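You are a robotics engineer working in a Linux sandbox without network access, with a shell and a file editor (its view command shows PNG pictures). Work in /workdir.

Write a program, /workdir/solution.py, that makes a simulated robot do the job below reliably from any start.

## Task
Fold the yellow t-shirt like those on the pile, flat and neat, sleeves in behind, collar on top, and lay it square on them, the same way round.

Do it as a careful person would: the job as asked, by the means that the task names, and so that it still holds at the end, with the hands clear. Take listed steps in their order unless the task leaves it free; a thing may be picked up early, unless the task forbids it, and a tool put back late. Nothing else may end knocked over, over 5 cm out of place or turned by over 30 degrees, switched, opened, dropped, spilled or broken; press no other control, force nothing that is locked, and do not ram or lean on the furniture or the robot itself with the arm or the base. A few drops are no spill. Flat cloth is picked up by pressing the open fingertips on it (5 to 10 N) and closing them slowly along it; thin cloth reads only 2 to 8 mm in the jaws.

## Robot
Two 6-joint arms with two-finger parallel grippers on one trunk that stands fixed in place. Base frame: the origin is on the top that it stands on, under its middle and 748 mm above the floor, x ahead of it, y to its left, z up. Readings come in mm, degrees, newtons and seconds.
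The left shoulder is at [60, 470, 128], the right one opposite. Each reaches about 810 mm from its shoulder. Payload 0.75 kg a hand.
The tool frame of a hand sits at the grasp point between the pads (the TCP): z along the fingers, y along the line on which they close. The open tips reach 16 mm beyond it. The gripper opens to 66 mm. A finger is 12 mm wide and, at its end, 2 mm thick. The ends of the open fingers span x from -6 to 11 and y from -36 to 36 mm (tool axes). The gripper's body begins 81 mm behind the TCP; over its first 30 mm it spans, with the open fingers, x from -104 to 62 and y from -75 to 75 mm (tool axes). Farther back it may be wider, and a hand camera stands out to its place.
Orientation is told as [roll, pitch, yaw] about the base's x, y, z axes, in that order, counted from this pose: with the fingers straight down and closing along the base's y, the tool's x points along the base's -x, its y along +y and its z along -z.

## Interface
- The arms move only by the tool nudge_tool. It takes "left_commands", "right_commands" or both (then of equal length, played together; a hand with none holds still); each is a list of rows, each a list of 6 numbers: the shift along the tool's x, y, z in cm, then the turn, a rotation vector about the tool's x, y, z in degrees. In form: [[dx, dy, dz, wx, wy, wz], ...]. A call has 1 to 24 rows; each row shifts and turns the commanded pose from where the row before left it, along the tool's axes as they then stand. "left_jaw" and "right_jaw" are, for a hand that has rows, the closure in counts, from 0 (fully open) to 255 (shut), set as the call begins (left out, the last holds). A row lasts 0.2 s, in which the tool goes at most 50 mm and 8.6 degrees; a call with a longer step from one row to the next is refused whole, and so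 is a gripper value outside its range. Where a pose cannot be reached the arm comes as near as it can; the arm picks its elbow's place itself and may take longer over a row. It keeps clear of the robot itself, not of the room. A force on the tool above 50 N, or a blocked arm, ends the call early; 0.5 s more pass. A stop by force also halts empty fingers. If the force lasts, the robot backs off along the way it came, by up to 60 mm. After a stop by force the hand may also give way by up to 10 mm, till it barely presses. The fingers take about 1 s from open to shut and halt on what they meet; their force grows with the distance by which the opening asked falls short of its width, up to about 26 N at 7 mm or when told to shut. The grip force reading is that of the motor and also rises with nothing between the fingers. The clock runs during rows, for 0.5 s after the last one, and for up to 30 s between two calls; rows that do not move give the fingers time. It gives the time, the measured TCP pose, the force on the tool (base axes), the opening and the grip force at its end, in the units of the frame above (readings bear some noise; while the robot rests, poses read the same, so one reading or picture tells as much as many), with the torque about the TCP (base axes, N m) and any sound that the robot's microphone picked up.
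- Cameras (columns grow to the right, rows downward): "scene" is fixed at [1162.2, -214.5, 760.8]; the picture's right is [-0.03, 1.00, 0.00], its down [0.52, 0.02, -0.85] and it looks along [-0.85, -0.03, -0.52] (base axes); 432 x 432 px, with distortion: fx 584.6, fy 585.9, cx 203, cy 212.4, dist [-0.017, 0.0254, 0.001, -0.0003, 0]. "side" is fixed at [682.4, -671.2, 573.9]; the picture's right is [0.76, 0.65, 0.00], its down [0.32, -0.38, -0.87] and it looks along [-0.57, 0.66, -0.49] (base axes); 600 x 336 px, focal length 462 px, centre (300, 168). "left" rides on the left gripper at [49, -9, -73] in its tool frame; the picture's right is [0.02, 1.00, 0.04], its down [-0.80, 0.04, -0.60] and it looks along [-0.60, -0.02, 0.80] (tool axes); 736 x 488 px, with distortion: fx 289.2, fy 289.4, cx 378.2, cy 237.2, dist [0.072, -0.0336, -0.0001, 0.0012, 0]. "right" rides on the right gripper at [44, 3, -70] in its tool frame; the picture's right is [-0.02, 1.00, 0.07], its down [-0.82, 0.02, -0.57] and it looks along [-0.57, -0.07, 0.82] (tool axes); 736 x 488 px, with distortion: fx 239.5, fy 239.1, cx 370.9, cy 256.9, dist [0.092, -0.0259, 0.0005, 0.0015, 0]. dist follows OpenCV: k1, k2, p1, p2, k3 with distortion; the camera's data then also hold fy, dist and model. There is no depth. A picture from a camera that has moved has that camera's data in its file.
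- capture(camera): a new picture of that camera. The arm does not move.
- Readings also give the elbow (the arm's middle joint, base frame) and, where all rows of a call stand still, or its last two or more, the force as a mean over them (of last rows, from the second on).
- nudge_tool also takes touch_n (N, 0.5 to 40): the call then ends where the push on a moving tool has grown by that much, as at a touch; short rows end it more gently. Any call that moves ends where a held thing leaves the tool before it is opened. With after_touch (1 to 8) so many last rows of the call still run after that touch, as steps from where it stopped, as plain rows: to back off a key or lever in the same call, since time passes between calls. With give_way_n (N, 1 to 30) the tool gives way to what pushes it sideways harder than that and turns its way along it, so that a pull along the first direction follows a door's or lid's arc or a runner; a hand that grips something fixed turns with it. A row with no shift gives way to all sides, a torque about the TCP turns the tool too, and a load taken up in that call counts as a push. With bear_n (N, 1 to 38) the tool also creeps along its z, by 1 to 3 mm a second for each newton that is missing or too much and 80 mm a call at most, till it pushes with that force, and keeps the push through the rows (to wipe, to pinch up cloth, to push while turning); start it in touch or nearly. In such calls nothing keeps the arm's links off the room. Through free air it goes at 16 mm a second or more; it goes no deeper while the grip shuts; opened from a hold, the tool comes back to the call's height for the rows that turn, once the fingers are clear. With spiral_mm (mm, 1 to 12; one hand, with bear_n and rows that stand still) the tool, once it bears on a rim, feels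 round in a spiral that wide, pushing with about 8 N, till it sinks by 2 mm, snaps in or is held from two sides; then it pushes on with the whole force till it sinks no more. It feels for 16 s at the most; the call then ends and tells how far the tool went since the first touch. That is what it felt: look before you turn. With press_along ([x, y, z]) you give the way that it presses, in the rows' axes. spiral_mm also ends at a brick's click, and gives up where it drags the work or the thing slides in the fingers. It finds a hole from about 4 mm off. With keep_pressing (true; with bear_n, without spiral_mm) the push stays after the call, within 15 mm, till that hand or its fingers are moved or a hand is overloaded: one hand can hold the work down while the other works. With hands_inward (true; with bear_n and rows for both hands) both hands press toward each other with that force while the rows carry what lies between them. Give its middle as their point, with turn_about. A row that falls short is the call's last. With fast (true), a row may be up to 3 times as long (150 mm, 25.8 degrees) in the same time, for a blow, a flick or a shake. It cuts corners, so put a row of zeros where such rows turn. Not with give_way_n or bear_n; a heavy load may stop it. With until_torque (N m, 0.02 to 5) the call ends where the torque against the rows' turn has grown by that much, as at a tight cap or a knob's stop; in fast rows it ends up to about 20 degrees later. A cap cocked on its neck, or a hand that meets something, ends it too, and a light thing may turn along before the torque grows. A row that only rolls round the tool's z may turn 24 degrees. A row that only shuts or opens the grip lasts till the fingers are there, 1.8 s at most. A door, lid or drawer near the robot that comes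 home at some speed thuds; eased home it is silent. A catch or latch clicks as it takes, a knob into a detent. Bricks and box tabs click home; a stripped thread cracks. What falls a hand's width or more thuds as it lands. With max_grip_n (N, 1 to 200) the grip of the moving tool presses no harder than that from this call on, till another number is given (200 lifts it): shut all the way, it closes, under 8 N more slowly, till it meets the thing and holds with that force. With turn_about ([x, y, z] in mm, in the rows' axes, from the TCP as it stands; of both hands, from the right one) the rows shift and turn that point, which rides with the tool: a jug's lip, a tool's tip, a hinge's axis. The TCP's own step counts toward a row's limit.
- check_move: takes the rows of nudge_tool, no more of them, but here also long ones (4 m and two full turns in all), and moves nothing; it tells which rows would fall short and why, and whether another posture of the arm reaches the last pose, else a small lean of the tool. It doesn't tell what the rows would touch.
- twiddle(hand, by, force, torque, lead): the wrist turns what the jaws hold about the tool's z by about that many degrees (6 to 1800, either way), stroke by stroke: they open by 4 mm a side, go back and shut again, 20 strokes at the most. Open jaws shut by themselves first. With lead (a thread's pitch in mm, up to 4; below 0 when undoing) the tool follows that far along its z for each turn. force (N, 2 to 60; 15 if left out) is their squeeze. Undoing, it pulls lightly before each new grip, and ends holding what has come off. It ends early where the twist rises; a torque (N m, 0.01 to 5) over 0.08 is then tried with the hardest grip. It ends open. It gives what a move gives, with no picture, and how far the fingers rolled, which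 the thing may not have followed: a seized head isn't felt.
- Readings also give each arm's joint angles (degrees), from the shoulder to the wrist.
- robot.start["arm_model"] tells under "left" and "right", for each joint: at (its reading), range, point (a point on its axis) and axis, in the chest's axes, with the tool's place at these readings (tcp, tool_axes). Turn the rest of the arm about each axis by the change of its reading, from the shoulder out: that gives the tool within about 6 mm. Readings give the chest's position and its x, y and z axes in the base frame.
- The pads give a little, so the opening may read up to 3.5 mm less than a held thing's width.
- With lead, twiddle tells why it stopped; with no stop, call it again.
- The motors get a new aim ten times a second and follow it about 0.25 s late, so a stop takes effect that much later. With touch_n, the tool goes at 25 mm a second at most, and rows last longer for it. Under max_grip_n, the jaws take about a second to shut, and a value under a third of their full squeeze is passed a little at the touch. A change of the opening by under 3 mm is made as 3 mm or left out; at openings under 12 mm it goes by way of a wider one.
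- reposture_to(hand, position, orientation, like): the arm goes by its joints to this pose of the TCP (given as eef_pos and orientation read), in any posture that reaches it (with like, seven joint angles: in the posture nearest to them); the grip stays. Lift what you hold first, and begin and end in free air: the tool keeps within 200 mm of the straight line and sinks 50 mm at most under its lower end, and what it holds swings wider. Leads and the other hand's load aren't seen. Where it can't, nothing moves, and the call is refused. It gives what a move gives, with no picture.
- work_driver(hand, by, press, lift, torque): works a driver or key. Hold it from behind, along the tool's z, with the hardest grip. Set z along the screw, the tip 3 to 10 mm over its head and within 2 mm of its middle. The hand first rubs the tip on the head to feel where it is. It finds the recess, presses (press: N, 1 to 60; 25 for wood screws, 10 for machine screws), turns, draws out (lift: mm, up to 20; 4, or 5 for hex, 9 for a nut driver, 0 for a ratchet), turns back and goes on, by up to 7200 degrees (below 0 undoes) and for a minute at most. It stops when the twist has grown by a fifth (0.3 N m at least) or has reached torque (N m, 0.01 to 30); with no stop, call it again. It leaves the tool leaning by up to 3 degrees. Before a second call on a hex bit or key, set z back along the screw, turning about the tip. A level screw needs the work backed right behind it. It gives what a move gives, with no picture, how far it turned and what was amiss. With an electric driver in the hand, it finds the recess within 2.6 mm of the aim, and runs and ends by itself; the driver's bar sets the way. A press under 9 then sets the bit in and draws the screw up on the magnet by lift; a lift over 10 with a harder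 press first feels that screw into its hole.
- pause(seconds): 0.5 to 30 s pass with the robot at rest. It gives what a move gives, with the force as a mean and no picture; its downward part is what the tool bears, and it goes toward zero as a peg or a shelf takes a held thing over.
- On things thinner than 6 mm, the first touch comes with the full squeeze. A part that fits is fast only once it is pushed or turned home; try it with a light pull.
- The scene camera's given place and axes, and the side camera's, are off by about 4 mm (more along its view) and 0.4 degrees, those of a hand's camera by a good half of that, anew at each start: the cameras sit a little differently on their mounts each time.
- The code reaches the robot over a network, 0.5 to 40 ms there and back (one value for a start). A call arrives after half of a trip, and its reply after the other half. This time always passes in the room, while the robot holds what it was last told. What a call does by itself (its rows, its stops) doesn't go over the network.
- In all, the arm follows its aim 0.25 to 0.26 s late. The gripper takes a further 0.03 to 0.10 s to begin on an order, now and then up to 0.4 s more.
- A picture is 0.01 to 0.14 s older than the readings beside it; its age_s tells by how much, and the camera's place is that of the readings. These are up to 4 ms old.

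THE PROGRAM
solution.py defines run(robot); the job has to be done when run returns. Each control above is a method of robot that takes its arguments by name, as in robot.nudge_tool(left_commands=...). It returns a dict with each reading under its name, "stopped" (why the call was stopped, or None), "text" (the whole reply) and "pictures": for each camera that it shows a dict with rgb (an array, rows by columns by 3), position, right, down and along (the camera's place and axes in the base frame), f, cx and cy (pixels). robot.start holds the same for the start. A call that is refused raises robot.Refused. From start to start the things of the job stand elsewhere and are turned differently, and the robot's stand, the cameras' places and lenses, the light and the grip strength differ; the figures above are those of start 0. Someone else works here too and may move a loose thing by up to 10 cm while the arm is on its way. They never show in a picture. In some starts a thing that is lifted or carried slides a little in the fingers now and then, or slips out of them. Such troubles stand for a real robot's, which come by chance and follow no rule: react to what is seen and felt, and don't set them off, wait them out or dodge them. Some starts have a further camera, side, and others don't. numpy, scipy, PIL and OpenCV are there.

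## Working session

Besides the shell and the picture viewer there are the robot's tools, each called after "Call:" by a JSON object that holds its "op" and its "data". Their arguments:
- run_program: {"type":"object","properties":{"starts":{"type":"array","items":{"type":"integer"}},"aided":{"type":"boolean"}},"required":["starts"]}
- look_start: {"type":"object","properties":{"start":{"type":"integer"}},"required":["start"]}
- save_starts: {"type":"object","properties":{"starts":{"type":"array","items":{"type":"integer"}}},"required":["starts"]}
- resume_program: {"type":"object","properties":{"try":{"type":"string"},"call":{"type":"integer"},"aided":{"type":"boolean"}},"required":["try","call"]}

Start 0 reads:
clock: 0.0
left_eef_pos: [288.0, -7.4, 195.8]
left_orientation: [1.0, 0.5, -0.3]
left_force: [0.1, -0.6, 0.2]
left_moment: [0.02, -0.02, 0.01]
left_grip_width: 66.1
left_grasp_force: 0.0
left_joint angles: [64.5, 41.9, 0.0, 31.8, 0.0, 107.4, 64.1]
left_elbow: [165.9, 249.0, 311.1]
right_eef_pos: [398.8, -447.9, 285.4]
right_orientation: [0.2, 0.7, 0.0]
right_force: [0.1, -0.2, 0.5]
right_moment: [0.01, 0.02, 0.02]
right_grip_width: 66.1
right_grasp_force: 0.2
right_joint angles: [3.7, -2.4, 0.0, 81.8, 0.2, 101.3, 3.7]
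right_elbow: [107.0, -467.3, 430.1]
chest position: [-0.1, -0.3, 128.1]
chest axes: [[1.0, -0.0001, 0.0], [0.0001, 1.0, 0.0], [0.0, 0.0, 1.0]]
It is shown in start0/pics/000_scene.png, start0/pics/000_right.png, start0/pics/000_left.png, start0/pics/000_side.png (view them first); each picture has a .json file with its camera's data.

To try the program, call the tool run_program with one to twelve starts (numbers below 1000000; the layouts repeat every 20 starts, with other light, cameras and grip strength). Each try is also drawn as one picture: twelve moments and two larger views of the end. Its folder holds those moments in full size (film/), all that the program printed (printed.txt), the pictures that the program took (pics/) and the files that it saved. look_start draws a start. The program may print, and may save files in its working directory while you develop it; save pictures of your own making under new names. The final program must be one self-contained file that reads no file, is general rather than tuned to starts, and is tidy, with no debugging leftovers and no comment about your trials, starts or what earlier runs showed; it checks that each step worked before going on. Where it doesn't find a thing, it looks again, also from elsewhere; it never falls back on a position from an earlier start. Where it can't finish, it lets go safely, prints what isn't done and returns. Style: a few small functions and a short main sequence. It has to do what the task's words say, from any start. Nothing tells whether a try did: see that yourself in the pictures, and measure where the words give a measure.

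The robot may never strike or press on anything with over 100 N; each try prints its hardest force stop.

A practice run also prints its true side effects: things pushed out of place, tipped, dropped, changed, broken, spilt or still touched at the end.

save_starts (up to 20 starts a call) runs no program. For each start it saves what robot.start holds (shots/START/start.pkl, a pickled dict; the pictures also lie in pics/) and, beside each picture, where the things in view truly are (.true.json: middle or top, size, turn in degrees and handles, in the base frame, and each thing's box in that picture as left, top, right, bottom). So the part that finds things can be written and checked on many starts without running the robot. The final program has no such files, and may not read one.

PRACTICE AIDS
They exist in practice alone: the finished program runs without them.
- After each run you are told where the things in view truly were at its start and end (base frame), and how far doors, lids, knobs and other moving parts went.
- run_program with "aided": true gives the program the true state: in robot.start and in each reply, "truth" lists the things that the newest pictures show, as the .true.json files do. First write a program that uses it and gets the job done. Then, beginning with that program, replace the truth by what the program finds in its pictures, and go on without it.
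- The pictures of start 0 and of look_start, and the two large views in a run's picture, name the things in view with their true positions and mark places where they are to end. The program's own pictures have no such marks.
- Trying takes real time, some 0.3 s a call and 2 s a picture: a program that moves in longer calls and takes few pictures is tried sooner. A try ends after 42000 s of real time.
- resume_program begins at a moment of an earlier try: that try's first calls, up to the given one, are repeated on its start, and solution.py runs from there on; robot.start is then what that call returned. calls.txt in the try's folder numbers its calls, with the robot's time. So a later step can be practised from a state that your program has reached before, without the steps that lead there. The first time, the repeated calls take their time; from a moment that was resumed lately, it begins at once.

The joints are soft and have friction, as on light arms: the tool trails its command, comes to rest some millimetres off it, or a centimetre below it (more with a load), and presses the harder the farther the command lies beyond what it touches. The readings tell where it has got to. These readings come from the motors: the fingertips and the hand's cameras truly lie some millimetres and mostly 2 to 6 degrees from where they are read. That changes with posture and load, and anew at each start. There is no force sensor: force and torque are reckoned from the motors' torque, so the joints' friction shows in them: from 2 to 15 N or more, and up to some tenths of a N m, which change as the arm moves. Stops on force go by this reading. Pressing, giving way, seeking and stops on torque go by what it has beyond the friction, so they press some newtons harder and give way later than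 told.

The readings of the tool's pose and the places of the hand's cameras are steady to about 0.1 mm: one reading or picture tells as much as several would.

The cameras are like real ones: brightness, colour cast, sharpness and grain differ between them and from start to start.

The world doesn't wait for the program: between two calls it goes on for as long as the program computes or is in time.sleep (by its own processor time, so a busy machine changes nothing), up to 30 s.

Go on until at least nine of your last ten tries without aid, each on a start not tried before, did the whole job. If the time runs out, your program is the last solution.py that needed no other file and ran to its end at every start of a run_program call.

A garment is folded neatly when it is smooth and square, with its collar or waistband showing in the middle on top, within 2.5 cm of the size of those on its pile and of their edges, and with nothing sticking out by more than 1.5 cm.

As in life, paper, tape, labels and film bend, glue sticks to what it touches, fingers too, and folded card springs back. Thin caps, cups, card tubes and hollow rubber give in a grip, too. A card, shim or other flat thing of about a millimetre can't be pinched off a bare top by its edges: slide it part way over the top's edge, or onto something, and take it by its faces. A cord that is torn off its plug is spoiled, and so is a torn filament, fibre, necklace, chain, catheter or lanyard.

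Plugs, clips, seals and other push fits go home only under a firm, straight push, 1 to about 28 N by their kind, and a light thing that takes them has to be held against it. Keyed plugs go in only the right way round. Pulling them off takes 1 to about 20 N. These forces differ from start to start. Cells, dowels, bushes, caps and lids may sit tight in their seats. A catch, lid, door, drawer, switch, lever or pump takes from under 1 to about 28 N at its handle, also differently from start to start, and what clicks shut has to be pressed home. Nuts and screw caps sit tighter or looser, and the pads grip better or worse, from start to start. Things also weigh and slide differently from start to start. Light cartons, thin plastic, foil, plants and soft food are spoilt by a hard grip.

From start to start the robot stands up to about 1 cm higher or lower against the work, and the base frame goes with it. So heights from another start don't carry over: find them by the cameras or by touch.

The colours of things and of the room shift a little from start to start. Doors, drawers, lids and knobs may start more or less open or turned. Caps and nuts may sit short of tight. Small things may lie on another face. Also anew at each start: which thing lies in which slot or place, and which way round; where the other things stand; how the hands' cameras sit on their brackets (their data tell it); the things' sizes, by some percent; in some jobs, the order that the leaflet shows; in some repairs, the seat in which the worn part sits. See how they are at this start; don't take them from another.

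```bash
cd /workdir; ls -laR . | head -50; for f in start0/pics/*.json; do echo $f; cat $f; echo; done; nproc; python3 --version
```

```text
.:
total 16
drwxr-xr-x  4 agent agent 4096 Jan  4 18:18 .
drwxr-xr-x 22 root  root  4096 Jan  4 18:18 ..
drwxr-xr-x  2 agent agent 4096 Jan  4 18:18 pics
drwxr-xr-x  3 agent agent 4096 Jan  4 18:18 start0

./pics:
total 8
drwxr-xr-x 2 agent agent 4096 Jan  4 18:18 .
drwxr-xr-x 4 agent agent 4096 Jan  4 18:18 ..

./start0:
total 12
drwxr-xr-x 3 agent agent 4096 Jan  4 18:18 .
drwxr-xr-x 4 agent agent 4096 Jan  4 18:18 ..
drwxr-xr-x 2 agent agent 4096 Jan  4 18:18 pics

./start0/pics:
total 1564
drwxr-xr-x 2 agent agent   4096 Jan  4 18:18 .
drwxr-xr-x 3 agent agent   4096 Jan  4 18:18 ..
-rw-r--r-- 1 agent agent    273 Jan  1  1970 000_left.json
-rw-r--r-- 1 agent agent 514244 Jan  1  1970 000_left.png
-rw-r--r-- 1 agent agent    274 Jan  1  1970 000_right.json
-rw-r--r-- 1 agent agent 433782 Jan  1  1970 000_right.png
-rw-r--r-- 1 agent agent    274 Jan  1  1970 000_scene.json
-rw-r--r-- 1 agent agent 289985 Jan  1  1970 000_scene.png
-rw-r--r-- 1 agent agent    195 Jan  1  1970 000_side.json
-rw-r--r-- 1 agent agent 335418 Jan  1  1970 000_side.png
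start0/pics/000_left.json
{"position": [239.6, -16.1, 268.7], "right": [-0.0131, 0.9997, -0.0207], "down": [0.8085, 0.0227, 0.588], "along": [0.5883, -0.009, -0.8086], "f": 289.2, "cx": 378.2, "cy": 237.2, "fy": 289.4, "dist": [0.072, -0.0336, -0.0001, 0.0012, 0], "model": "radial", "age_s": 0.049}
start0/pics/000_right.json
{"position": [355.1, -445.4, 356.2], "right": [0.0196, 0.9979, -0.0622], "down": [0.8277, 0.0187, 0.5608], "along": [0.5608, -0.0625, -0.8257], "f": 239.5, "cx": 370.9, "cy": 256.9, "fy": 239.1, "dist": [0.092, -0.0259, 0.0005, 0.0015, 0], "model": "radial", "age_s": 0.028}
start0/pics/000_scene.json
{"position": [1162.2, -214.5, 760.8], "right": [-0.0336, 0.9994, 0.0], "down": [0.5213, 0.0175, -0.8532], "along": [-0.8527, -0.0286, -0.5216], "f": 584.6, "cx": 203.0, "cy": 212.4, "fy": 585.9, "dist": [-0.017, 0.0254, 0.001, -0.0003, 0], "model": "radial", "age_s": 0.046}
start0/pics/000_side.json
{"position": [682.4, -671.2, 573.9], "right": [0.7601, 0.6498, 0.0], "down": [0.3207, -0.3752, -0.8697], "along": [-0.5651, 0.6611, -0.4936], "f": 461.6, "cx": 300.0, "cy": 168.0, "age_s": 0.046}
2
Python 3.13.15
```

View /workdir/start0/pics/000_scene.png

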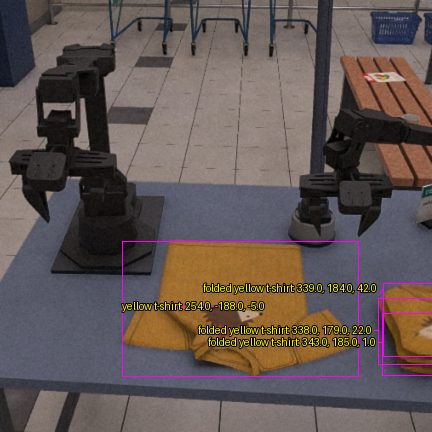

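View /workdir/start0/pics/000_right.png

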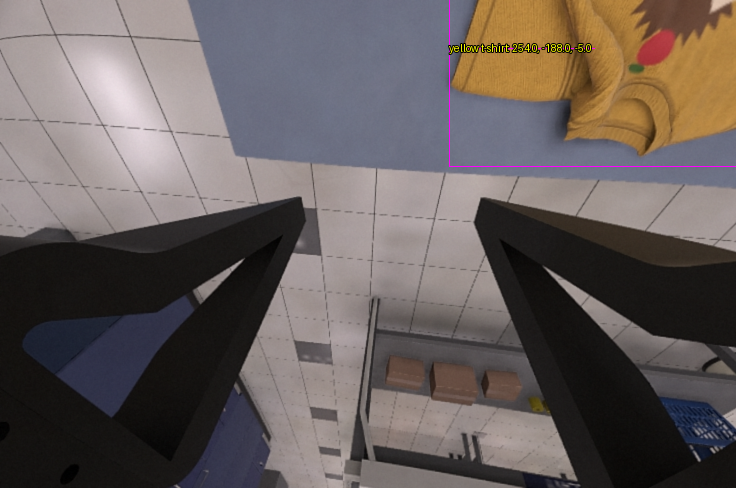

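View /workdir/start0/pics/000_left.png

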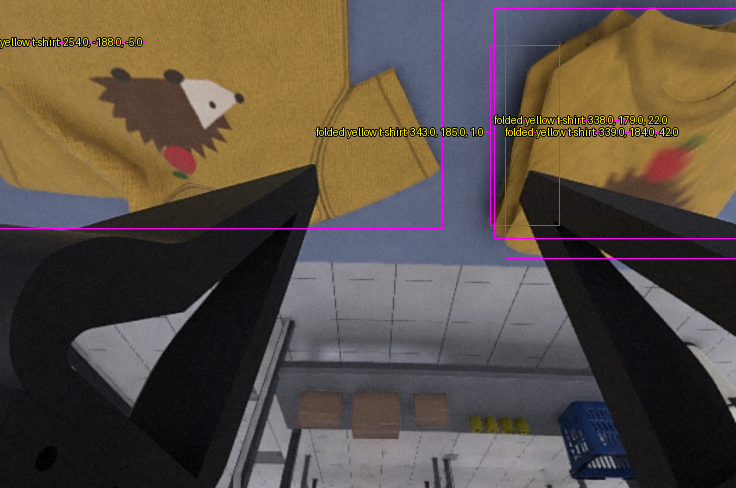

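View /workdir/start0/pics/000_side.png

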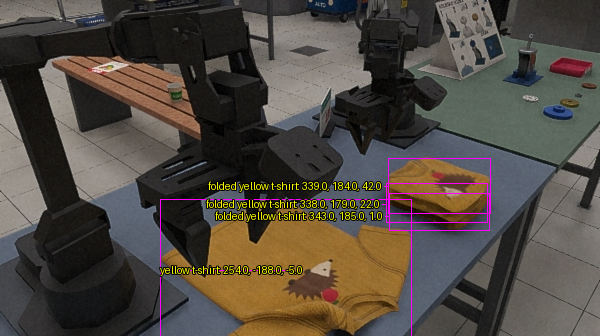

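Call:
{"op": "save_starts", "data": {"starts": [0,1,2,3,4,5,6,7,8,9]}}

```text
shots/0: start.pkl, pics/000_scene.true.json, pics/000_right.true.json, pics/000_left.true.json, pics/000_side.true.json
shots/1: start.pkl, pics/000_scene.true.json, pics/000_right.true.json, pics/000_left.true.json, pics/000_side.true.json
shots/2: start.pkl, pics/000_scene.true.json, pics/000_right.true.json, pics/000_left.true.json, pics/000_side.true.json
shots/3: start.pkl, pics/000_scene.true.json, pics/000_right.true.json, pics/000_left.true.json, pics/000_side.true.json
shots/4: start.pkl, pics/000_scene.true.json, pics/000_right.true.json, pics/000_left.true.json, pics/000_side.true.json
shots/5: start.pkl, pics/000_scene.true.json, pics/000_right.true.json, pics/000_left.true.json, pics/000_side.true.json
shots/6: start.pkl, pics/000_scene.true.json, pics/000_right.true.json, pics/000_left.true.json, pics/000_side.true.json
shots/7: start.pkl, pics/000_scene.true.json, pics/000_right.true.json, pics/000_left.true.json, pics/000_side.true.json
shots/8: start.pkl, pics/000_scene.true.json, pics/000_right.true.json, pics/000_left.true.json, pics/000_side.true.json
shots/9: start.pkl, pics/000_scene.true.json, pics/000_right.true.json, pics/000_left.true.json, pics/000_side.true.json
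```

```bash
cd /workdir; ls -R shots/0; cat shots/0/pics/*.true.json; python3 -c "
import pickle
d=pickle.load(open('shots/0/start.pkl','rb'))
for k,v in d.items():
    if k=='pictures':
        for c,p in v.items(): print(c,{a:(b if a!='rgb' else b.shape) for a,b in p.items()})
    else: print(k,v)
"; pip list 2>/dev/null; free -g
```

```text
shots/0:
pics
start.pkl

shots/0/pics:
000_left.json
000_left.png
000_left.true.json
000_right.json
000_right.png
000_right.true.json
000_scene.json
000_scene.png
000_scene.true.json
000_side.json
000_side.png
000_side.true.json
{"time_s": 0.0, "things": [{"name": "yellow t-shirt", "centre": [254.0, -188.0, -5.0], "corners": [[56.0, -33.0, -7.0], [45.0, -334.0, -6.0], [369.0, -393.0, -7.0], [368.0, 31.0, -6.0]], "top_z": 25.0, "own_corners": [[56.0, -33.0, -7.0], [45.0, -334.0, -6.0], [375.0, -382.0, -7.0], [368.0, 31.0, -6.0]], "lies_open": 0.99, "neck": [427.0, -204.0, -4.0], "box": [-76, -146, 442, 228]}, {"name": "folded yellow t-shirt", "centre": [339.0, 184.0, 42.0], "size": [180.0, 199.0, 20.0], "yaw": 88.0, "tilt": 0, "foot_top_z": [32.0, 52.0], "box": [505, 8, 813, 258]}, {"name": "folded yellow t-shirt", "centre": [338.0, 179.0, 22.0], "size": [180.0, 199.0, 20.0], "yaw": 89.0, "tilt": 0, "foot_top_z": [9.0, 34.0], "box": [494, 8, 765, 238]}, {"name": "folded yellow t-shirt", "centre": [343.0, 185.0, 1.0], "size": [180.0, 199.0, 20.0], "yaw": 86.0, "tilt": 0, "foot_top_z": [-11.0, 14.0], "box": [490, 45, 559, 225]}]}{"time_s": 0.0, "things": [{"name": "yellow t-shirt", "centre": [254.0, -188.0, -5.0], "corners": [[56.0, -33.0, -7.0], [45.0, -334.0, -6.0], [369.0, -393.0, -7.0], [368.0, 31.0, -6.0]], "top_z": 25.0, "own_corners": [[56.0, -33.0, -7.0], [45.0, -334.0, -6.0], [375.0, -382.0, -7.0], [368.0, 31.0, -6.0]], "lies_open":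 0.99, "neck": [427.0, -204.0, -4.0], "box": [449, -67, 820, 166]}, {"name": "folded yellow t-shirt", "centre": [339.0, 184.0, 42.0], "size": [180.0, 199.0, 20.0], "yaw": 88.0, "tilt": 0, "foot_top_z": [32.0, 52.0]}, {"name": "folded yellow t-shirt", "centre": [338.0, 179.0, 22.0], "size": [180.0, 199.0, 20.0], "yaw": 89.0, "tilt": 0, "foot_top_z": [9.0, 34.0]}, {"name": "folded yellow t-shirt", "centre": [343.0, 185.0, 1.0], "size": [180.0, 199.0, 20.0], "yaw": 86.0, "tilt": 0, "foot_top_z": [-11.0, 14.0]}]}{"time_s": 0.0, "things": [{"name": "yellow t-shirt", "centre": [254.0, -188.0, -5.0], "corners": [[56.0, -33.0, -7.0], [45.0, -334.0, -6.0], [369.0, -393.0, -7.0], [368.0, 31.0, -6.0]], "top_z": 25.0, "own_corners": [[56.0, -33.0, -7.0], [45.0, -334.0, -6.0], [375.0, -382.0, -7.0], [368.0, 31.0, -6.0]], "lies_open": 0.99, "neck": [427.0, -204.0, -4.0], "box": [122, 241, 358, 376]}, {"name": "folded yellow t-shirt", "centre": [339.0, 184.0, 42.0], "size": [180.0, 199.0, 20.0], "yaw": 88.0, "tilt": 0, "foot_top_z": [32.0, 52.0], "box": [383, 283, 434, 356]}, {"name": "folded yellow t-shirt", "centre": [338.0, 179.0, 22.0], "size": [180.0, 199.0, 20.0], "yaw": 89.0, "tilt": 0, "foot_top_z": [9.0, 34.0], "box": [378, 298, 434, 364]}, {"name": "folded yellow t-shirt", "centre": [343.0, 185.0, 1.0], "size": [180.0, 199.0, 20.0], "yaw": 86.0, "tilt": 0, "foot_top_z": [-11.0, 14.0], "box": [382, 313, 434, 375]}]}{"time_s": 0.0, "things": [{"name": "yellow t-shirt", "centre": [254.0, -188.0, -5.0], "corners": [[56.0, -33.0, -7.0], [45.0, -334.0, -6.0], [369.0, -393.0, -7.0], [368.0, 31.0, -6.0]], "top_z": 25.0, "own_corners": [[56.0, -33.0, -7.0], [45.0, -334.0, -6.0], [375.0, -382.0, -7.0], [368.0, 31.0, -6.0]], "lies_open": 0.99, "neck": [427.0, -204.0, -4.0], "box": [160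, 199, 411, 336]}, {"name": "folded yellow t-shirt", "centre": [339.0, 184.0, 42.0], "size": [180.0, 199.0, 20.0], "yaw": 88.0, "tilt": 0, "foot_top_z": [32.0, 52.0], "box": [388, 158, 490, 213]}, {"name": "folded yellow t-shirt", "centre": [338.0, 179.0, 22.0], "size": [180.0, 199.0, 20.0], "yaw": 89.0, "tilt": 0, "foot_top_z": [9.0, 34.0], "box": [386, 183, 487, 222]}, {"name": "folded yellow t-shirt", "centre": [343.0, 185.0, 1.0], "size": [180.0, 199.0, 20.0], "yaw": 86.0, "tilt": 0, "foot_top_z": [-11.0, 14.0], "box": [389, 193, 489, 230]}]}stopped None
text clock: 0.0
left_eef_pos: [288.0, -7.4, 195.8]
left_orientation: [1.0, 0.5, -0.3]
left_force: [0.1, -0.6, 0.2]
left_moment: [0.02, -0.02, 0.01]
left_grip_width: 66.1
left_grasp_force: 0.0
left_joint angles: [64.5, 41.9, 0.0, 31.8, 0.0, 107.4, 64.1]
left_elbow: [165.9, 249.0, 311.1]
right_eef_pos: [398.8, -447.9, 285.4]
right_orientation: [0.2, 0.7, 0.0]
right_force: [0.1, -0.2, 0.5]
right_moment: [0.01, 0.02, 0.02]
right_grip_width: 66.1
right_grasp_force: 0.2
right_joint angles: [3.7, -2.4, 0.0, 81.8, 0.2, 101.3, 3.7]
right_elbow: [107.0, -467.3, 430.1]
chest position: [-0.1, -0.3, 128.1]
chest axes: [[1.0, -0.0001, 0.0], [0.0001, 1.0, 0.0], [0.0, 0.0, 1.0]]
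clock 0.0
left_eef_pos [288.0, -7.4, 195.8]
left_orientation [1.0, 0.5, -0.3]
left_force [0.1, -0.6, 0.2]
left_moment [0.02, -0.02, 0.01]
left_grip_width 66.1
left_grasp_force 0.0
left_joint angles [64.5, 41.9, 0.0, 31.8, 0.0, 107.4, 64.1]
left_elbow [165.9, 249.0, 311.1]
right_eef_pos [398.8, -447.9, 285.4]
right_orientation [0.2, 0.7, 0.0]
right_force [0.1, -0.2, 0.5]
right_moment [0.01, 0.02, 0.02]
right_grip_width 66.1
right_grasp_force 0.2
right_joint angles [3.7, -2.4, 0.0, 81.8, 0.2, 101.3, 3.7]
right_elbow [107.0, -467.3, 430.1]
chest position [-0.1, -0.3, 128.1]
chest axes [[1.0, -0.0001, 0.0], [0.0001, 1.0, 0.0], [0.0, 0.0, 1.0]]
scene {'position': array([1162.2, -214.5,  760.8]), 'right': array([-0.0336,  0.9994,  0.    ]), 'down': array([ 0.5213,  0.0175, -0.8532]), 'along': array([-0.8527, -0.0286, -0.5216]), 'f': 584.6, 'cx': 203.0, 'cy': 212.4, 'fy': 585.9, 'dist': array([-0.017 ,  0.0254,  0.001 , -0.0003,  0.    ]), 'model': 'radial', 'age_s': 0.046, 'rgb': (432, 432, 3)}
right {'position': array([ 355.1, -445.4,  356.2]), 'right': array([ 0.0196,  0.9979, -0.0622]), 'down': array([0.8277, 0.0187, 0.5608]), 'along': array([ 0.5608, -0.0625, -0.8257]), 'f': 239.5, 'cx': 370.9, 'cy': 256.9, 'fy': 239.1, 'dist': array([ 0.092 , -0.0259,  0.0005,  0.0015,  0.    ]), 'model': 'radial', 'age_s': 0.028, 'rgb': (488, 736, 3)}
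left {'position': array([239.6, -16.1, 268.7]), 'right': array([-0.0131,  0.9997, -0.0207]), 'down': array([0.8085, 0.0227, 0.588 ]), 'along': array([ 0.5883, -0.009 , -0.8086]), 'f': 289.2, 'cx': 378.2, 'cy': 237.2, 'fy': 289.4, 'dist': array([ 0.072 , -0.0336, -0.0001,  0.0012,  0.    ]), 'model': 'radial', 'age_s': 0.049, 'rgb': (488, 736, 3)}
side {'position': array([ 682.4, -671.2,  573.9]), 'right': array([0.7601, 0.6498, 0.    ]), 'down': array([ 0.3207, -0.3752, -0.8697]), 'along': array([-0.5651,  0.6611, -0.4936]), 'f': 461.6, 'cx': 300.0, 'cy': 168.0, 'age_s': 0.046, 'rgb': (336, 600, 3)}
arm_model {'left': {'at': [64.48, 41.95, 0.0, 31.76, 0.03, 107.42, 64.14], 'range': [[-175.0, 175.0], [-104.0, 70.0], [0.0, 0.0], [2.0, 178.0], [-175.0, 175.0], [-105.0, 126.0], [-175.0, 175.0]], 'point': [[60.0, 470.0, -48.0], [60.0, 470.0, 0.0], [60.0, 470.0, 0.0], [165.5, 249.1, 183.4], [248.2, 75.8, 239.5], [289.6, -10.8, 267.5], [288.6, -8.9, 162.8]], 'axis': [[0.0, 0.0, -1.0], [0.9024, 0.4309, 0.0], [0.0, 0.0, 0.0], [0.9024, 0.4309, 0.0], [-0.4136, 0.8662, -0.2805], [0.9025, 0.4308, -0.0005], [0.0089, -0.0175, 0.9998]], 'slides': [False, False, False, False, False, False, False], 'tcp': [287.9, -7.3, 67.8], 'tool_axes': [[-1.0, 0.0051, 0.0082], [0.0052, 0.9998, 0.0175], [-0.0081, 0.0175, -0.9998]]}, 'right': {'at': [3.65, -2.37, 0.0, 81.82, 0.2, 101.25, 3.67], 'range': [[-175.0, 175.0], [-104.0, 70.0], [0.0, 0.0], [2.0, 178.0], [-175.0, 175.0], [-105.0, 126.0], [-175.0, 175.0]], 'point': [[60.0, -470.0, -48.0], [60.0, -470.0, 0.0], [60.0, -470.0, 0.0], [107.0, -467.0, 302.2], [303.2, -454.5, 338.8], [401.4, -448.2, 357.1], [400.0, -447.9, 252.4]], 'axis': [[0.0, 0.0, 1.0], [-0.0637, 0.998, 0.0], [0.0, 0.0, 0.0], [-0.0637, 0.998, 0.0], [0.9811, 0.0626, 0.183], [-0.0643,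 0.9979, 0.0034], [-0.0125, 0.0026, -0.9999]], 'slides': [False, False, False, False, False, False, False], 'tcp': [398.9, -447.7, 157.4], 'tool_axes': [[-0.9999, 0.0004, 0.0117], [0.0005, 1.0, 0.0026], [-0.0117, 0.0026, -0.9999]]}}
               total        used        free      shared  buff/cache   available
Mem:               3           0           3           0           0           3
Swap:              0           0           0
```

Call:
{"op": "save_starts", "data": {"starts": [10,11,12,13,14,15,16,17,18,19]}}

```text
shots/10: start.pkl, pics/000_scene.true.json, pics/000_right.true.json, pics/000_left.true.json, pics/000_side.true.json
shots/11: start.pkl, pics/000_scene.true.json, pics/000_right.true.json, pics/000_left.true.json, pics/000_side.true.json
shots/12: start.pkl, pics/000_scene.true.json, pics/000_right.true.json, pics/000_left.true.json, pics/000_side.true.json
shots/13: start.pkl, pics/000_scene.true.json, pics/000_right.true.json, pics/000_left.true.json, pics/000_side.true.json
shots/14: start.pkl, pics/000_scene.true.json, pics/000_right.true.json, pics/000_left.true.json, pics/000_side.true.json
shots/15: start.pkl, pics/000_scene.true.json, pics/000_right.true.json, pics/000_left.true.json, pics/000_side.true.json
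shots/16: start.pkl, pics/000_scene.true.json, pics/000_right.true.json, pics/000_left.true.json, pics/000_side.true.json
shots/17: start.pkl, pics/000_scene.true.json, pics/000_right.true.json, pics/000_left.true.json, pics/000_side.true.json
shots/18: start.pkl, pics/000_scene.true.json, pics/000_right.true.json, pics/000_left.true.json, pics/000_side.true.json
shots/19: start.pkl, pics/000_scene.true.json, pics/000_right.true.json, pics/000_left.true.json, pics/000_side.true.json
```

```bash
cd /workdir; mkdir -p tools view; cat > tools/sheet.py <<'E'
import sys, cv2, numpy as np
def sheet(files,out,cols,w=None,labels=None):
    ims=[cv2.imread(f) if isinstance(f,str) else f for f in files]
    w=w or ims[0].shape[1]
    ims=[cv2.resize(i,(w,int(i.shape[0]*w/i.shape[1])),interpolation=cv2.INTER_AREA) for i in ims]
    h=max(i.shape[0] for i in ims)
    rows=(len(ims)+cols-1)//cols
    S=np.zeros((rows*h,cols*w,3),np.uint8)
    for k,i in enumerate(ims):
        i=i.copy()
        l=labels[k] if labels else (files[k][-28:] if isinstance(files[k],str) else str(k))
        cv2.putText(i,str(l),(3,14),0,0.45,(0,255,0),1)
        S[k//cols*h:k//cols*h+i.shape[0],k%cols*w:k%cols*w+w]=i
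    cv2.imwrite(out,S)
if __name__=='__main__':
    sheet(sys.argv[4:],sys.argv[1],int(sys.argv[2]),int(sys.argv[3]))
E
python3 tools/sheet.py view/scene.png 5 400 $(for i in $(seq 0 19); do echo shots/$i/pics/000_scene.png; done)
python3 -c "
import json,glob,pickle
for i in range(20):
    seen={}
    for f in sorted(glob.glob(f'shots/{i}/pics/*.true.json')):
        for t in json.load(open(f))['things']:
            t.pop('box',None); seen[str(t)]=t
    d=pickle.load(open(f'shots/{i}/start.pkl','rb'))
    print(i,list(d['pictures']),d['left_eef_pos'],d['right_eef_pos'],d['pictures']['scene']['position'],d['pictures']['scene']['f'],d['arm_model']['left']['point'][1],d['chest position'])
    for t in seen.values(): print('   ',t)
"
```

```text
0 ['scene', 'right', 'left', 'side'] [288.0, -7.4, 195.8] [398.8, -447.9, 285.4] [1162.2 -214.5  760.8] 584.6 [60.0, 470.0, 0.0] [-0.1, -0.3, 128.1]
    {'name': 'yellow t-shirt', 'centre': [254.0, -188.0, -5.0], 'corners': [[56.0, -33.0, -7.0], [45.0, -334.0, -6.0], [369.0, -393.0, -7.0], [368.0, 31.0, -6.0]], 'top_z': 25.0, 'own_corners': [[56.0, -33.0, -7.0], [45.0, -334.0, -6.0], [375.0, -382.0, -7.0], [368.0, 31.0, -6.0]], 'lies_open': 0.99, 'neck': [427.0, -204.0, -4.0]}
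    {'name': 'folded yellow t-shirt', 'centre': [339.0, 184.0, 42.0], 'size': [180.0, 199.0, 20.0], 'yaw': 88.0, 'tilt': 0, 'foot_top_z': [32.0, 52.0]}
    {'name': 'folded yellow t-shirt', 'centre': [338.0, 179.0, 22.0], 'size': [180.0, 199.0, 20.0], 'yaw': 89.0, 'tilt': 0, 'foot_top_z': [9.0, 34.0]}
    {'name': 'folded yellow t-shirt', 'centre': [343.0, 185.0, 1.0], 'size': [180.0, 199.0, 20.0], 'yaw': 86.0, 'tilt': 0, 'foot_top_z': [-11.0, 14.0]}
1 ['scene', 'right', 'left', 'side'] [287.7, -11.3, 195.6] [321.4, -314.4, 276.5] [-112.6 -316.3  676. ] 546.9 [60.0, 470.0, 0.0] [0.0, -0.1, 128.1]
    {'name': 'yellow t-shirt', 'centre': [352.0, -143.0, -6.0], 'corners': [[99.0, -159.0, -7.0], [292.0, -390.0, -6.0], [578.0, -255.0, -5.0], [282.0, 98.0, -5.0]], 'top_z': 0.0, 'own_corners': [[99.0, -159.0, -7.0], [292.0, -390.0, -6.0], [578.0, -255.0, -5.0], [282.0, 98.0, -5.0]], 'lies_open': 1.0, 'neck': [491.0, -27.0, -7.0]}
    {'name': 'folded yellow t-shirt', 'centre': [168.0, 196.0, 42.0], 'size': [180.0, 199.0, 20.0], 'yaw': 132.0, 'tilt': 0, 'foot_top_z': [32.0, 52.0]}
    {'name': 'folded yellow t-shirt', 'centre': [171.0, 190.0, 22.0], 'size': [180.0, 199.0, 20.0], 'yaw': 133.0, 'tilt': 0, 'foot_top_z': [9.0, 34.0]}
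    {'name': 'folded yellow t-shirt', 'centre': [170.0, 200.0, 1.0], 'size': [180.0, 199.0, 20.0], 'yaw': 131.0, 'tilt': 0, 'foot_top_z': [-11.0, 14.0]}
2 ['scene', 'right', 'left', 'side'] [289.0, -10.8, 198.1] [343.7, -426.2, 271.9] [ 706.7 -175.2  676.4] 462.2 [60.0, 470.0, 0.0] [0.1, 0.1, 128.0]
    {'name': 'yellow t-shirt', 'centre': [296.0, -193.0, -6.0], 'corners': [[84.0, -54.0, -8.0], [106.0, -355.0, -7.0], [421.0, -405.0, -8.0], [394.0, 32.0, -7.0]], 'top_z': 22.0, 'own_corners': [[84.0, -54.0, -8.0], [106.0, -355.0, -7.0], [421.0, -405.0, -8.0], [403.0, 23.0, -8.0]], 'lies_open': 0.96, 'neck': [429.0, -216.0, -8.0]}
    {'name': 'folded yellow t-shirt', 'centre': [211.0, 198.0, 41.0], 'size': [180.0, 199.0, 20.0], 'yaw': 96.0, 'tilt': 0, 'foot_top_z': [31.0, 51.0]}
    {'name': 'folded yellow t-shirt', 'centre': [211.0, 192.0, 20.0], 'size': [180.0, 199.0, 20.0], 'yaw': 97.0, 'tilt': 0, 'foot_top_z': [8.0, 33.0]}
    {'name': 'folded yellow t-shirt', 'centre': [215.0, 200.0, 0.0], 'size': [180.0, 199.0, 20.0], 'yaw': 94.0, 'tilt': 0, 'foot_top_z': [-12.0, 13.0]}
3 ['scene', 'right', 'left', 'side'] [287.6, -0.8, 199.5] [291.8, -299.8, 310.8] [ 702.8 -227.1  679. ] 561.8 [60.0, 470.0, 0.0] [-0.2, 0.1, 128.0]
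    {'name': 'yellow t-shirt', 'centre': [398.0, -200.0, -2.0], 'corners': [[205.0, -37.0, -3.0], [185.0, -337.0, -3.0], [486.0, -435.0, -2.0], [508.0, 21.0, 7.0]], 'top_z': 8.0, 'own_corners': [[205.0, -37.0, -3.0], [185.0, -337.0, -3.0], [486.0, -435.0, -2.0], [508.0, 21.0, 7.0]], 'lies_open': 1.0, 'neck': [575.0, -209.0, -3.0]}
    {'name': 'folded yellow t-shirt', 'centre': [408.0, 197.0, 46.0], 'size': [180.0, 199.0, 20.0], 'yaw': 96.0, 'tilt': 0, 'foot_top_z': [36.0, 56.0]}
    {'name': 'folded yellow t-shirt', 'centre': [408.0, 188.0, 26.0], 'size': [180.0, 199.0, 20.0], 'yaw': 97.0, 'tilt': 0, 'foot_top_z': [13.0, 38.0]}
    {'name': 'folded yellow t-shirt', 'centre': [412.0, 195.0, 5.0], 'size': [180.0, 199.0, 20.0], 'yaw': 95.0, 'tilt': 0, 'foot_top_z': [-7.0, 18.0]}
    {'name': 'price stand', 'centre': [94.0, 330.0, 51.0], 'size': [150.0, 50.0, 112.0], 'yaw': 21.0, 'tilt': 0, 'foot_top_z': [-5.0, 107.0]}
4 ['scene', 'right', 'left', 'side'] [287.9, -12.4, 200.2] [292.2, -360.5, 232.4] [ 633.5 -347.3  653.2] 573.1 [60.0, 470.0, 0.0] [0.1, -0.0, 128.1]
    {'name': 'yellow t-shirt', 'centre': [292.0, -186.0, -2.0], 'corners': [[78.0, -48.0, -3.0], [96.0, -348.0, -2.0], [406.0, -410.0, -1.0], [379.0, 50.0, -1.0]], 'top_z': 4.0, 'own_corners': [[78.0, -48.0, -3.0], [96.0, -348.0, -2.0], [406.0, -410.0, -1.0], [379.0, 50.0, -1.0]], 'lies_open': 1.0, 'neck': [472.0, -175.0, -3.0]}
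    {'name': 'folded yellow t-shirt', 'centre': [223.0, 193.0, 46.0], 'size': [180.0, 199.0, 20.0], 'yaw': 80.0, 'tilt': 0, 'foot_top_z': [36.0, 57.0]}
    {'name': 'folded yellow t-shirt', 'centre': [223.0, 188.0, 26.0], 'size': [180.0, 199.0, 20.0], 'yaw': 82.0, 'tilt': 0, 'foot_top_z': [14.0, 38.0]}
    {'name': 'folded yellow t-shirt', 'centre': [230.0, 193.0, 6.0], 'size': [180.0, 199.0, 20.0], 'yaw': 79.0, 'tilt': 0, 'foot_top_z': [-7.0, 18.0]}
5 ['scene', 'right', 'left', 'side'] [288.4, 4.4, 220.0] [363.0, -360.7, 236.0] [ 600.  -547.6  626.5] 590.5 [60.0, 470.0, 0.0] [-0.0, 0.0, 127.8]
    {'name': 'yellow t-shirt', 'centre': [419.0, -193.0, -3.0], 'corners': [[228.0, -34.0, -4.0], [209.0, -333.0, -4.0], [581.0, -298.0, 5.0], [540.0, 23.0, -4.0]], 'top_z': 19.0, 'own_corners': [[228.0, -34.0, -4.0], [209.0, -333.0, -4.0], [435.0, -291.0, 16.0], [540.0, 23.0, -4.0]], 'lies_open': 0.98, 'neck': [599.0, -213.0, -4.0]}
    {'name': 'folded yellow t-shirt', 'centre': [498.0, 200.0, 45.0], 'size': [180.0, 199.0, 20.0], 'yaw': 91.0, 'tilt': 0, 'foot_top_z': [34.0, 55.0]}
    {'name': 'folded yellow t-shirt', 'centre': [497.0, 192.0, 24.0], 'size': [180.0, 199.0, 20.0], 'yaw': 92.0, 'tilt': 0, 'foot_top_z': [12.0, 36.0]}
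    {'name': 'folded yellow t-shirt', 'centre': [502.0, 200.0, 4.0], 'size': [180.0, 199.0, 20.0], 'yaw': 89.0, 'tilt': 0, 'foot_top_z': [-9.0, 16.0]}
    {'name': 'price stand', 'centre': [112.0, 328.0, 50.0], 'size': [150.0, 50.0, 112.0], 'yaw': 26.0, 'tilt': 0, 'foot_top_z': [-6.0, 106.0]}
6 ['scene', 'right', 'left', 'side'] [287.6, -16.4, 201.2] [292.5, -356.5, 294.9] [ 959.9 -583.3  732.1] 556.2 [60.0, 470.0, 0.0] [-0.0, 0.2, 128.1]
    {'name': 'yellow t-shirt', 'centre': [303.0, -195.0, -1.0], 'corners': [[90.0, -56.0, -1.0], [106.0, -356.0, -1.0], [416.0, -420.0, 0.0], [391.0, 40.0, 0.0]], 'top_z': 5.0, 'own_corners': [[90.0, -56.0, -1.0], [106.0, -356.0, -1.0], [416.0, -420.0, 0.0], [391.0, 40.0, 0.0]], 'lies_open': 1.0, 'neck': [483.0, -185.0, -1.0]}
    {'name': 'folded yellow t-shirt', 'centre': [245.0, 168.0, 48.0], 'size': [180.0, 199.0, 20.0], 'yaw': 73.0, 'tilt': 0, 'foot_top_z': [37.0, 58.0]}
    {'name': 'folded yellow t-shirt', 'centre': [246.0, 164.0, 27.0], 'size': [180.0, 199.0, 20.0], 'yaw': 74.0, 'tilt': 0, 'foot_top_z': [15.0, 39.0]}
    {'name': 'folded yellow t-shirt', 'centre': [253.0, 168.0, 7.0], 'size': [180.0, 199.0, 20.0], 'yaw': 71.0, 'tilt': 0, 'foot_top_z': [-6.0, 19.0]}
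7 ['scene', 'right', 'left', 'side'] [394.8, 470.6, 203.1] [340.6, -324.1, 295.8] [899.8  54.4 753.1] 318.2 [60.0, 470.0, 0.0] [0.1, -0.2, 128.1]
    {'name': 'yellow t-shirt', 'centre': [279.0, -124.0, -4.0], 'corners': [[86.0, -280.0, -5.0], [397.0, -337.0, -5.0], [429.0, 9.0, 1.0], [67.0, 20.0, -5.0]], 'top_z': 17.0, 'own_corners': [[67.0, 20.0, -5.0], [86.0, -280.0, -5.0], [397.0, -337.0, -5.0], [340.0, -54.0, 17.0]], 'lies_open': 0.96, 'neck': [458.0, -105.0, -5.0]}
    {'name': 'folded yellow t-shirt', 'centre': [195.0, 275.0, 44.0], 'size': [180.0, 199.0, 20.0], 'yaw': 117.0, 'tilt': 0, 'foot_top_z': [34.0, 54.0]}
    {'name': 'folded yellow t-shirt', 'centre': [198.0, 269.0, 23.0], 'size': [180.0, 199.0, 20.0], 'yaw': 118.0, 'tilt': 0, 'foot_top_z': [11.0, 36.0]}
    {'name': 'folded yellow t-shirt', 'centre': [200.0, 275.0, 3.0], 'size': [180.0, 199.0, 20.0], 'yaw': 116.0, 'tilt': 0, 'foot_top_z': [-9.0, 15.0]}
8 ['scene', 'right', 'left', 'side'] [287.6, 9.8, 196.6] [338.2, -344.3, 224.0] [ 626.5 -516.7  635. ] 578.8 [60.0, 470.0, 0.0] [-0.1, -0.2, 128.1]
    {'name': 'yellow t-shirt', 'centre': [348.0, -135.0, -5.0], 'corners': [[291.0, -372.0, -6.0], [574.0, -244.0, -5.0], [459.0, 17.0, 5.0], [98.0, -148.0, -6.0]], 'top_z': 20.0, 'own_corners': [[98.0, -148.0, -6.0], [291.0, -372.0, -6.0], [576.0, -232.0, -6.0], [280.0, -76.0, 6.0]], 'lies_open': 0.94, 'neck': [480.0, -8.0, -6.0]}
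    {'name': 'folded yellow t-shirt', 'centre': [154.0, 187.0, 43.0], 'size': [180.0, 199.0, 20.0], 'yaw': 118.0, 'tilt': 0, 'foot_top_z': [33.0, 53.0]}
    {'name': 'folded yellow t-shirt', 'centre': [156.0, 183.0, 22.0], 'size': [180.0, 199.0, 20.0], 'yaw': 119.0, 'tilt': 0, 'foot_top_z': [10.0, 34.0]}
    {'name': 'folded yellow t-shirt', 'centre': [159.0, 192.0, 2.0], 'size': [180.0, 199.0, 20.0], 'yaw': 117.0, 'tilt': 0, 'foot_top_z': [-11.0, 14.0]}
9 ['scene', 'right', 'left', 'side'] [395.4, 470.1, 238.1] [289.0, -345.6, 244.4] [ 861.6 -178.   725.5] 329.6 [60.0, 470.0, 0.0] [-0.0, -0.2, 128.0]
    {'name': 'yellow t-shirt', 'centre': [267.0, -215.0, -6.0], 'corners': [[81.0, -43.0, -6.0], [47.0, -342.0, -5.0], [343.0, -456.0, -5.0], [394.0, 2.0, -5.0]], 'top_z': 0.0, 'own_corners': [[81.0, -43.0, -6.0], [47.0, -342.0, -5.0], [343.0, -456.0, -5.0], [394.0, 2.0, -5.0]], 'lies_open': 1.0, 'neck': [447.0, -236.0, -6.0]}
    {'name': 'folded yellow t-shirt', 'centre': [347.0, 152.0, 43.0], 'size': [180.0, 199.0, 20.0], 'yaw': 84.0, 'tilt': 0, 'foot_top_z': [33.0, 53.0]}
    {'name': 'folded yellow t-shirt', 'centre': [345.0, 146.0, 22.0], 'size': [180.0, 199.0, 20.0], 'yaw': 86.0, 'tilt': 0, 'foot_top_z': [10.0, 35.0]}
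    {'name': 'folded yellow t-shirt', 'centre': [351.0, 153.0, 2.0], 'size': [180.0, 199.0, 20.0], 'yaw': 83.0, 'tilt': 0, 'foot_top_z': [-10.0, 14.0]}
10 ['scene', 'right', 'left', 'side'] [394.8, 470.7, 202.9] [301.3, -464.1, 287.2] [1005.4  -27.2  704.4] 306.5 [60.0, 470.0, 0.0] [-0.1, -0.1, 128.1]
    {'name': 'yellow t-shirt', 'centre': [246.0, -187.0, -5.0], 'corners': [[41.0, -335.0, -5.0], [338.0, -419.0, -6.0], [386.0, -29.0, -7.0], [329.0, 56.0, -6.0]], 'top_z': 22.0, 'own_corners': [[123.0, -175.0, 16.0], [41.0, -335.0, -5.0], [348.0, -411.0, -7.0], [339.0, 48.0, -6.0]], 'lies_open': 0.97, 'neck': [424.0, -180.0, -7.0]}
    {'name': 'folded yellow t-shirt', 'centre': [263.0, 188.0, 42.0], 'size': [180.0, 199.0, 20.0], 'yaw': 58.0, 'tilt': 0, 'foot_top_z': [32.0, 52.0]}
    {'name': 'folded yellow t-shirt', 'centre': [265.0, 183.0, 22.0], 'size': [180.0, 199.0, 20.0], 'yaw': 59.0, 'tilt': 0, 'foot_top_z': [9.0, 34.0]}
    {'name': 'folded yellow t-shirt', 'centre': [273.0, 183.0, 1.0], 'size': [180.0, 199.0, 20.0], 'yaw': 56.0, 'tilt': 0, 'foot_top_z': [-11.0, 14.0]}
11 ['scene', 'right', 'left', 'side'] [288.5, -15.5, 201.3] [295.7, -426.3, 239.3] [ 769.1 -185.   573.6] 477.0 [60.0, 470.0, 0.0] [-0.0, -0.2, 127.9]
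    {'name': 'yellow t-shirt', 'centre': [269.0, -163.0, 1.0], 'corners': [[57.0, -32.0, 0.0], [79.0, -332.0, 0.0], [437.0, -265.0, 8.0], [358.0, 67.0, 0.0]], 'top_z': 31.0, 'own_corners': [[57.0, -32.0, 0.0], [79.0, -332.0, 0.0], [334.0, -273.0, 31.0], [358.0, 67.0, 0.0]], 'lies_open': 0.97, 'neck': [450.0, -158.0, 0.0]}
    {'name': 'folded yellow t-shirt', 'centre': [298.0, 231.0, 49.0], 'size': [180.0, 199.0, 20.0], 'yaw': 82.0, 'tilt': 0, 'foot_top_z': [39.0, 59.0]}
    {'name': 'folded yellow t-shirt', 'centre': [298.0, 226.0, 28.0], 'size': [180.0, 199.0, 20.0], 'yaw': 83.0, 'tilt': 0, 'foot_top_z': [16.0, 40.0]}
    {'name': 'folded yellow t-shirt', 'centre': [305.0, 232.0, 8.0], 'size': [180.0, 199.0, 20.0], 'yaw': 80.0, 'tilt': 0, 'foot_top_z': [-5.0, 20.0]}
12 ['scene', 'right', 'left', 'side'] [288.3, 1.8, 195.2] [322.3, -381.5, 218.1] [ 763.7 -300.2  624.7] 551.8 [60.0, 470.0, 0.0] [0.0, 0.0, 128.2]
    {'name': 'yellow t-shirt', 'centre': [409.0, -162.0, -6.0], 'corners': [[188.0, -36.0, -8.0], [222.0, -335.0, -7.0], [532.0, -352.0, 5.0], [484.0, 76.0, -7.0]], 'top_z': 19.0, 'own_corners': [[188.0, -36.0, -8.0], [222.0, -335.0, -7.0], [525.0, -357.0, -3.0], [484.0, 76.0, -7.0]], 'lies_open': 1.0, 'neck': [587.0, -145.0, -8.0]}
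    {'name': 'folded yellow t-shirt', 'centre': [376.0, 230.0, 41.0], 'size': [180.0, 199.0, 20.0], 'yaw': 102.0, 'tilt': 0, 'foot_top_z': [31.0, 52.0]}
    {'name': 'folded yellow t-shirt', 'centre': [376.0, 222.0, 21.0], 'size': [180.0, 199.0, 20.0], 'yaw': 103.0, 'tilt': 0, 'foot_top_z': [8.0, 33.0]}
    {'name': 'folded yellow t-shirt', 'centre': [380.0, 229.0, 1.0], 'size': [180.0, 199.0, 20.0], 'yaw': 101.0, 'tilt': 0, 'foot_top_z': [-12.0, 13.0]}
13 ['scene', 'right', 'left', 'side'] [287.9, 6.4, 195.1] [369.6, -421.3, 223.5] [ 742.  -745.4  968.7] 590.5 [60.0, 470.0, 0.0] [-0.0, 0.1, 128.3]
    {'name': 'yellow t-shirt', 'centre': [338.0, -126.0, -6.0], 'corners': [[83.0, -143.0, -6.0], [555.0, -262.0, -6.0], [520.0, -51.0, -7.0], [260.0, 111.0, -6.0]], 'top_z': 16.0, 'own_corners': [[83.0, -143.0, -6.0], [271.0, -233.0, 1.0], [558.0, -250.0, -7.0], [272.0, 111.0, -6.0]], 'lies_open': 0.96, 'neck': [477.0, -20.0, -7.0]}
    {'name': 'folded yellow t-shirt', 'centre': [100.0, 198.0, 42.0], 'size': [180.0, 199.0, 20.0], 'yaw': 108.0, 'tilt': 0, 'foot_top_z': [32.0, 52.0]}
    {'name': 'folded yellow t-shirt', 'centre': [103.0, 195.0, 21.0], 'size': [180.0, 199.0, 20.0], 'yaw': 109.0, 'tilt': 0, 'foot_top_z': [9.0, 34.0]}
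    {'name': 'folded yellow t-shirt', 'centre': [106.0, 203.0, 1.0], 'size': [180.0, 199.0, 20.0], 'yaw': 107.0, 'tilt': 0, 'foot_top_z': [-11.0, 13.0]}
14 ['scene', 'right', 'left', 'side'] [394.3, 469.7, 202.6] [384.0, -451.9, 295.6] [ 948.1 -878.   798.3] 561.8 [60.0, 470.0, 0.0] [0.1, -0.1, 128.1]
    {'name': 'yellow t-shirt', 'centre': [292.0, -193.0, -1.0], 'corners': [[83.0, -48.0, -1.0], [91.0, -349.0, 0.0], [400.0, -420.0, 0.0], [387.0, 40.0, 0.0]], 'top_z': 5.0, 'own_corners': [[83.0, -48.0, -1.0], [91.0, -349.0, 0.0], [400.0, -420.0, 0.0], [387.0, 40.0, 0.0]], 'lies_open': 1.0, 'neck': [472.0, -187.0, -1.0]}
    {'name': 'folded yellow t-shirt', 'centre': [355.0, 187.0, 48.0], 'size': [180.0, 199.0, 20.0], 'yaw': 90.0, 'tilt': 0, 'foot_top_z': [38.0, 58.0]}
    {'name': 'folded yellow t-shirt', 'centre': [353.0, 183.0, 27.0], 'size': [180.0, 199.0, 20.0], 'yaw': 92.0, 'tilt': 0, 'foot_top_z': [15.0, 40.0]}
    {'name': 'folded yellow t-shirt', 'centre': [359.0, 189.0, 7.0], 'size': [180.0, 199.0, 20.0], 'yaw': 89.0, 'tilt': 0, 'foot_top_z': [-5.0, 19.0]}
15 ['scene', 'right', 'left', 'side'] [352.0, 18.7, 194.5] [342.3, -424.7, 225.9] [ 728.7 -236.3  753.5] 498.1 [60.0, 470.0, 0.0] [0.2, 0.1, 128.1]
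    {'name': 'yellow t-shirt', 'centre': [334.0, -138.0, -6.0], 'corners': [[92.0, -151.0, -8.0], [278.0, -386.0, -7.0], [522.0, -65.0, 6.0], [272.0, 101.0, -7.0]], 'top_z': 12.0, 'own_corners': [[92.0, -151.0, -8.0], [278.0, -386.0, -7.0], [356.0, -171.0, 6.0], [285.0, 101.0, -7.0]], 'lies_open': 0.92, 'neck': [487.0, -35.0, -8.0]}
    {'name': 'folded yellow t-shirt', 'centre': [140.0, 198.0, 41.0], 'size': [180.0, 199.0, 20.0], 'yaw': 131.0, 'tilt': 0, 'foot_top_z': [31.0, 52.0]}
    {'name': 'folded yellow t-shirt', 'centre': [145.0, 192.0, 21.0], 'size': [180.0, 199.0, 20.0], 'yaw': 133.0, 'tilt': 0, 'foot_top_z': [8.0, 33.0]}
    {'name': 'folded yellow t-shirt', 'centre': [143.0, 201.0, 1.0], 'size': [180.0, 199.0, 20.0], 'yaw': 130.0, 'tilt': 0, 'foot_top_z': [-12.0, 13.0]}
16 ['scene', 'right', 'left', 'side'] [395.2, 470.5, 254.3] [320.3, -384.1, 260.0] [941.3 114.6 767. ] 302.2 [60.0, 470.0, 0.0] [-0.0, 0.2, 127.9]
    {'name': 'yellow t-shirt', 'centre': [295.0, -188.0, -3.0], 'corners': [[77.0, -56.0, -3.0], [104.0, -356.0, -2.0], [416.0, -409.0, -2.0], [375.0, 50.0, -2.0]], 'top_z': 3.0, 'own_corners': [[77.0, -56.0, -3.0], [104.0, -356.0, -2.0], [416.0, -409.0, -2.0], [375.0, 50.0, -2.0]], 'lies_open': 1.0, 'neck': [474.0, -172.0, -3.0]}
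    {'name': 'folded yellow t-shirt', 'centre': [182.0, 197.0, 46.0], 'size': [180.0, 199.0, 20.0], 'yaw': 120.0, 'tilt': 0, 'foot_top_z': [36.0, 56.0]}
    {'name': 'folded yellow t-shirt', 'centre': [185.0, 192.0, 25.0], 'size': [180.0, 199.0, 20.0], 'yaw': 121.0, 'tilt': 0, 'foot_top_z': [13.0, 38.0]}
    {'name': 'folded yellow t-shirt', 'centre': [187.0, 198.0, 5.0], 'size': [180.0, 199.0, 20.0], 'yaw': 119.0, 'tilt': 0, 'foot_top_z': [-7.0, 18.0]}
17 ['scene', 'right', 'left', 'side'] [287.8, -17.2, 198.4] [259.8, -389.3, 266.8] [ 752.8 -294.9  536.2] 536.2 [60.0, 470.0, 0.0] [0.0, 0.1, 128.1]
    {'name': 'yellow t-shirt', 'centre': [290.0, -190.0, -2.0], 'corners': [[80.0, -48.0, -3.0], [92.0, -349.0, -2.0], [401.0, -416.0, -2.0], [382.0, 44.0, -2.0]], 'top_z': 3.0, 'own_corners': [[80.0, -48.0, -3.0], [92.0, -349.0, -2.0], [401.0, -416.0, -2.0], [382.0, 44.0, -2.0]], 'lies_open': 1.0, 'neck': [470.0, -183.0, -3.0]}
    {'name': 'folded yellow t-shirt', 'centre': [212.0, 150.0, 46.0], 'size': [180.0, 199.0, 20.0], 'yaw': 119.0, 'tilt': 0, 'foot_top_z': [36.0, 56.0]}
    {'name': 'folded yellow t-shirt', 'centre': [215.0, 146.0, 25.0], 'size': [180.0, 199.0, 20.0], 'yaw': 120.0, 'tilt': 0, 'foot_top_z': [13.0, 38.0]}
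    {'name': 'folded yellow t-shirt', 'centre': [217.0, 152.0, 5.0], 'size': [180.0, 199.0, 20.0], 'yaw': 117.0, 'tilt': 0, 'foot_top_z': [-7.0, 18.0]}
18 ['scene', 'right', 'left', 'side'] [288.0, -10.0, 194.4] [270.6, -228.7, 321.2] [ 715.2 -295.6  579.9] 567.4 [60.0, 470.0, 0.0] [0.2, 0.1, 127.9]
    {'name': 'yellow t-shirt', 'centre': [342.0, -121.0, -7.0], 'corners': [[281.0, -360.0, -8.0], [565.0, -236.0, -7.0], [452.0, 49.0, -7.0], [90.0, -127.0, -8.0]], 'top_z': 12.0, 'own_corners': [[90.0, -127.0, -8.0], [281.0, -360.0, -8.0], [567.0, -223.0, -8.0], [298.0, -45.0, 7.0]], 'lies_open': 0.96, 'neck': [474.0, 2.0, -8.0]}
    {'name': 'folded yellow t-shirt', 'centre': [162.0, 217.0, 41.0], 'size': [180.0, 199.0, 20.0], 'yaw': 132.0, 'tilt': 0, 'foot_top_z': [31.0, 51.0]}
    {'name': 'folded yellow t-shirt', 'centre': [166.0, 212.0, 21.0], 'size': [180.0, 199.0, 20.0], 'yaw': 133.0, 'tilt': 0, 'foot_top_z': [8.0, 33.0]}
    {'name': 'folded yellow t-shirt', 'centre': [165.0, 221.0, 0.0], 'size': [180.0, 199.0, 20.0], 'yaw': 131.0, 'tilt': 0, 'foot_top_z': [-12.0, 13.0]}
19 ['scene', 'right', 'left', 'side'] [278.3, 73.9, 269.6] [295.7, -193.1, 259.8] [774.8 126.3 615.9] 561.8 [60.0, 470.0, 0.0] [0.1, 0.0, 128.2]
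    {'name': 'yellow t-shirt', 'centre': [439.0, -103.0, 2.0], 'corners': [[241.0, 56.0, 1.0], [232.0, -245.0, 1.0], [520.0, -334.0, 3.0], [552.0, 122.0, 2.0]], 'top_z': 12.0, 'own_corners': [[241.0, 56.0, 1.0], [232.0, -245.0, 1.0], [520.0, -334.0, 3.0], [552.0, 122.0, 2.0]], 'lies_open': 1.0, 'neck': [617.0, -113.0, 1.0]}
    {'name': 'folded yellow t-shirt', 'centre': [427.0, 272.0, 50.0], 'size': [180.0, 199.0, 20.0], 'yaw': 81.0, 'tilt': 0, 'foot_top_z': [40.0, 60.0]}
    {'name': 'folded yellow t-shirt', 'centre': [425.0, 267.0, 30.0], 'size': [180.0, 199.0, 20.0], 'yaw': 82.0, 'tilt': 0, 'foot_top_z': [17.0, 42.0]}
    {'name': 'folded yellow t-shirt', 'centre': [432.0, 273.0, 9.0], 'size': [180.0, 199.0, 20.0], 'yaw': 80.0, 'tilt': 0, 'foot_top_z': [-3.0, 22.0]}
    {'name': 'price stand', 'centre': [197.0, 441.0, 55.0], 'size': [150.0, 50.0, 112.0], 'yaw': 92.0, 'tilt': 0, 'foot_top_z': [-1.0, 111.0]}
```

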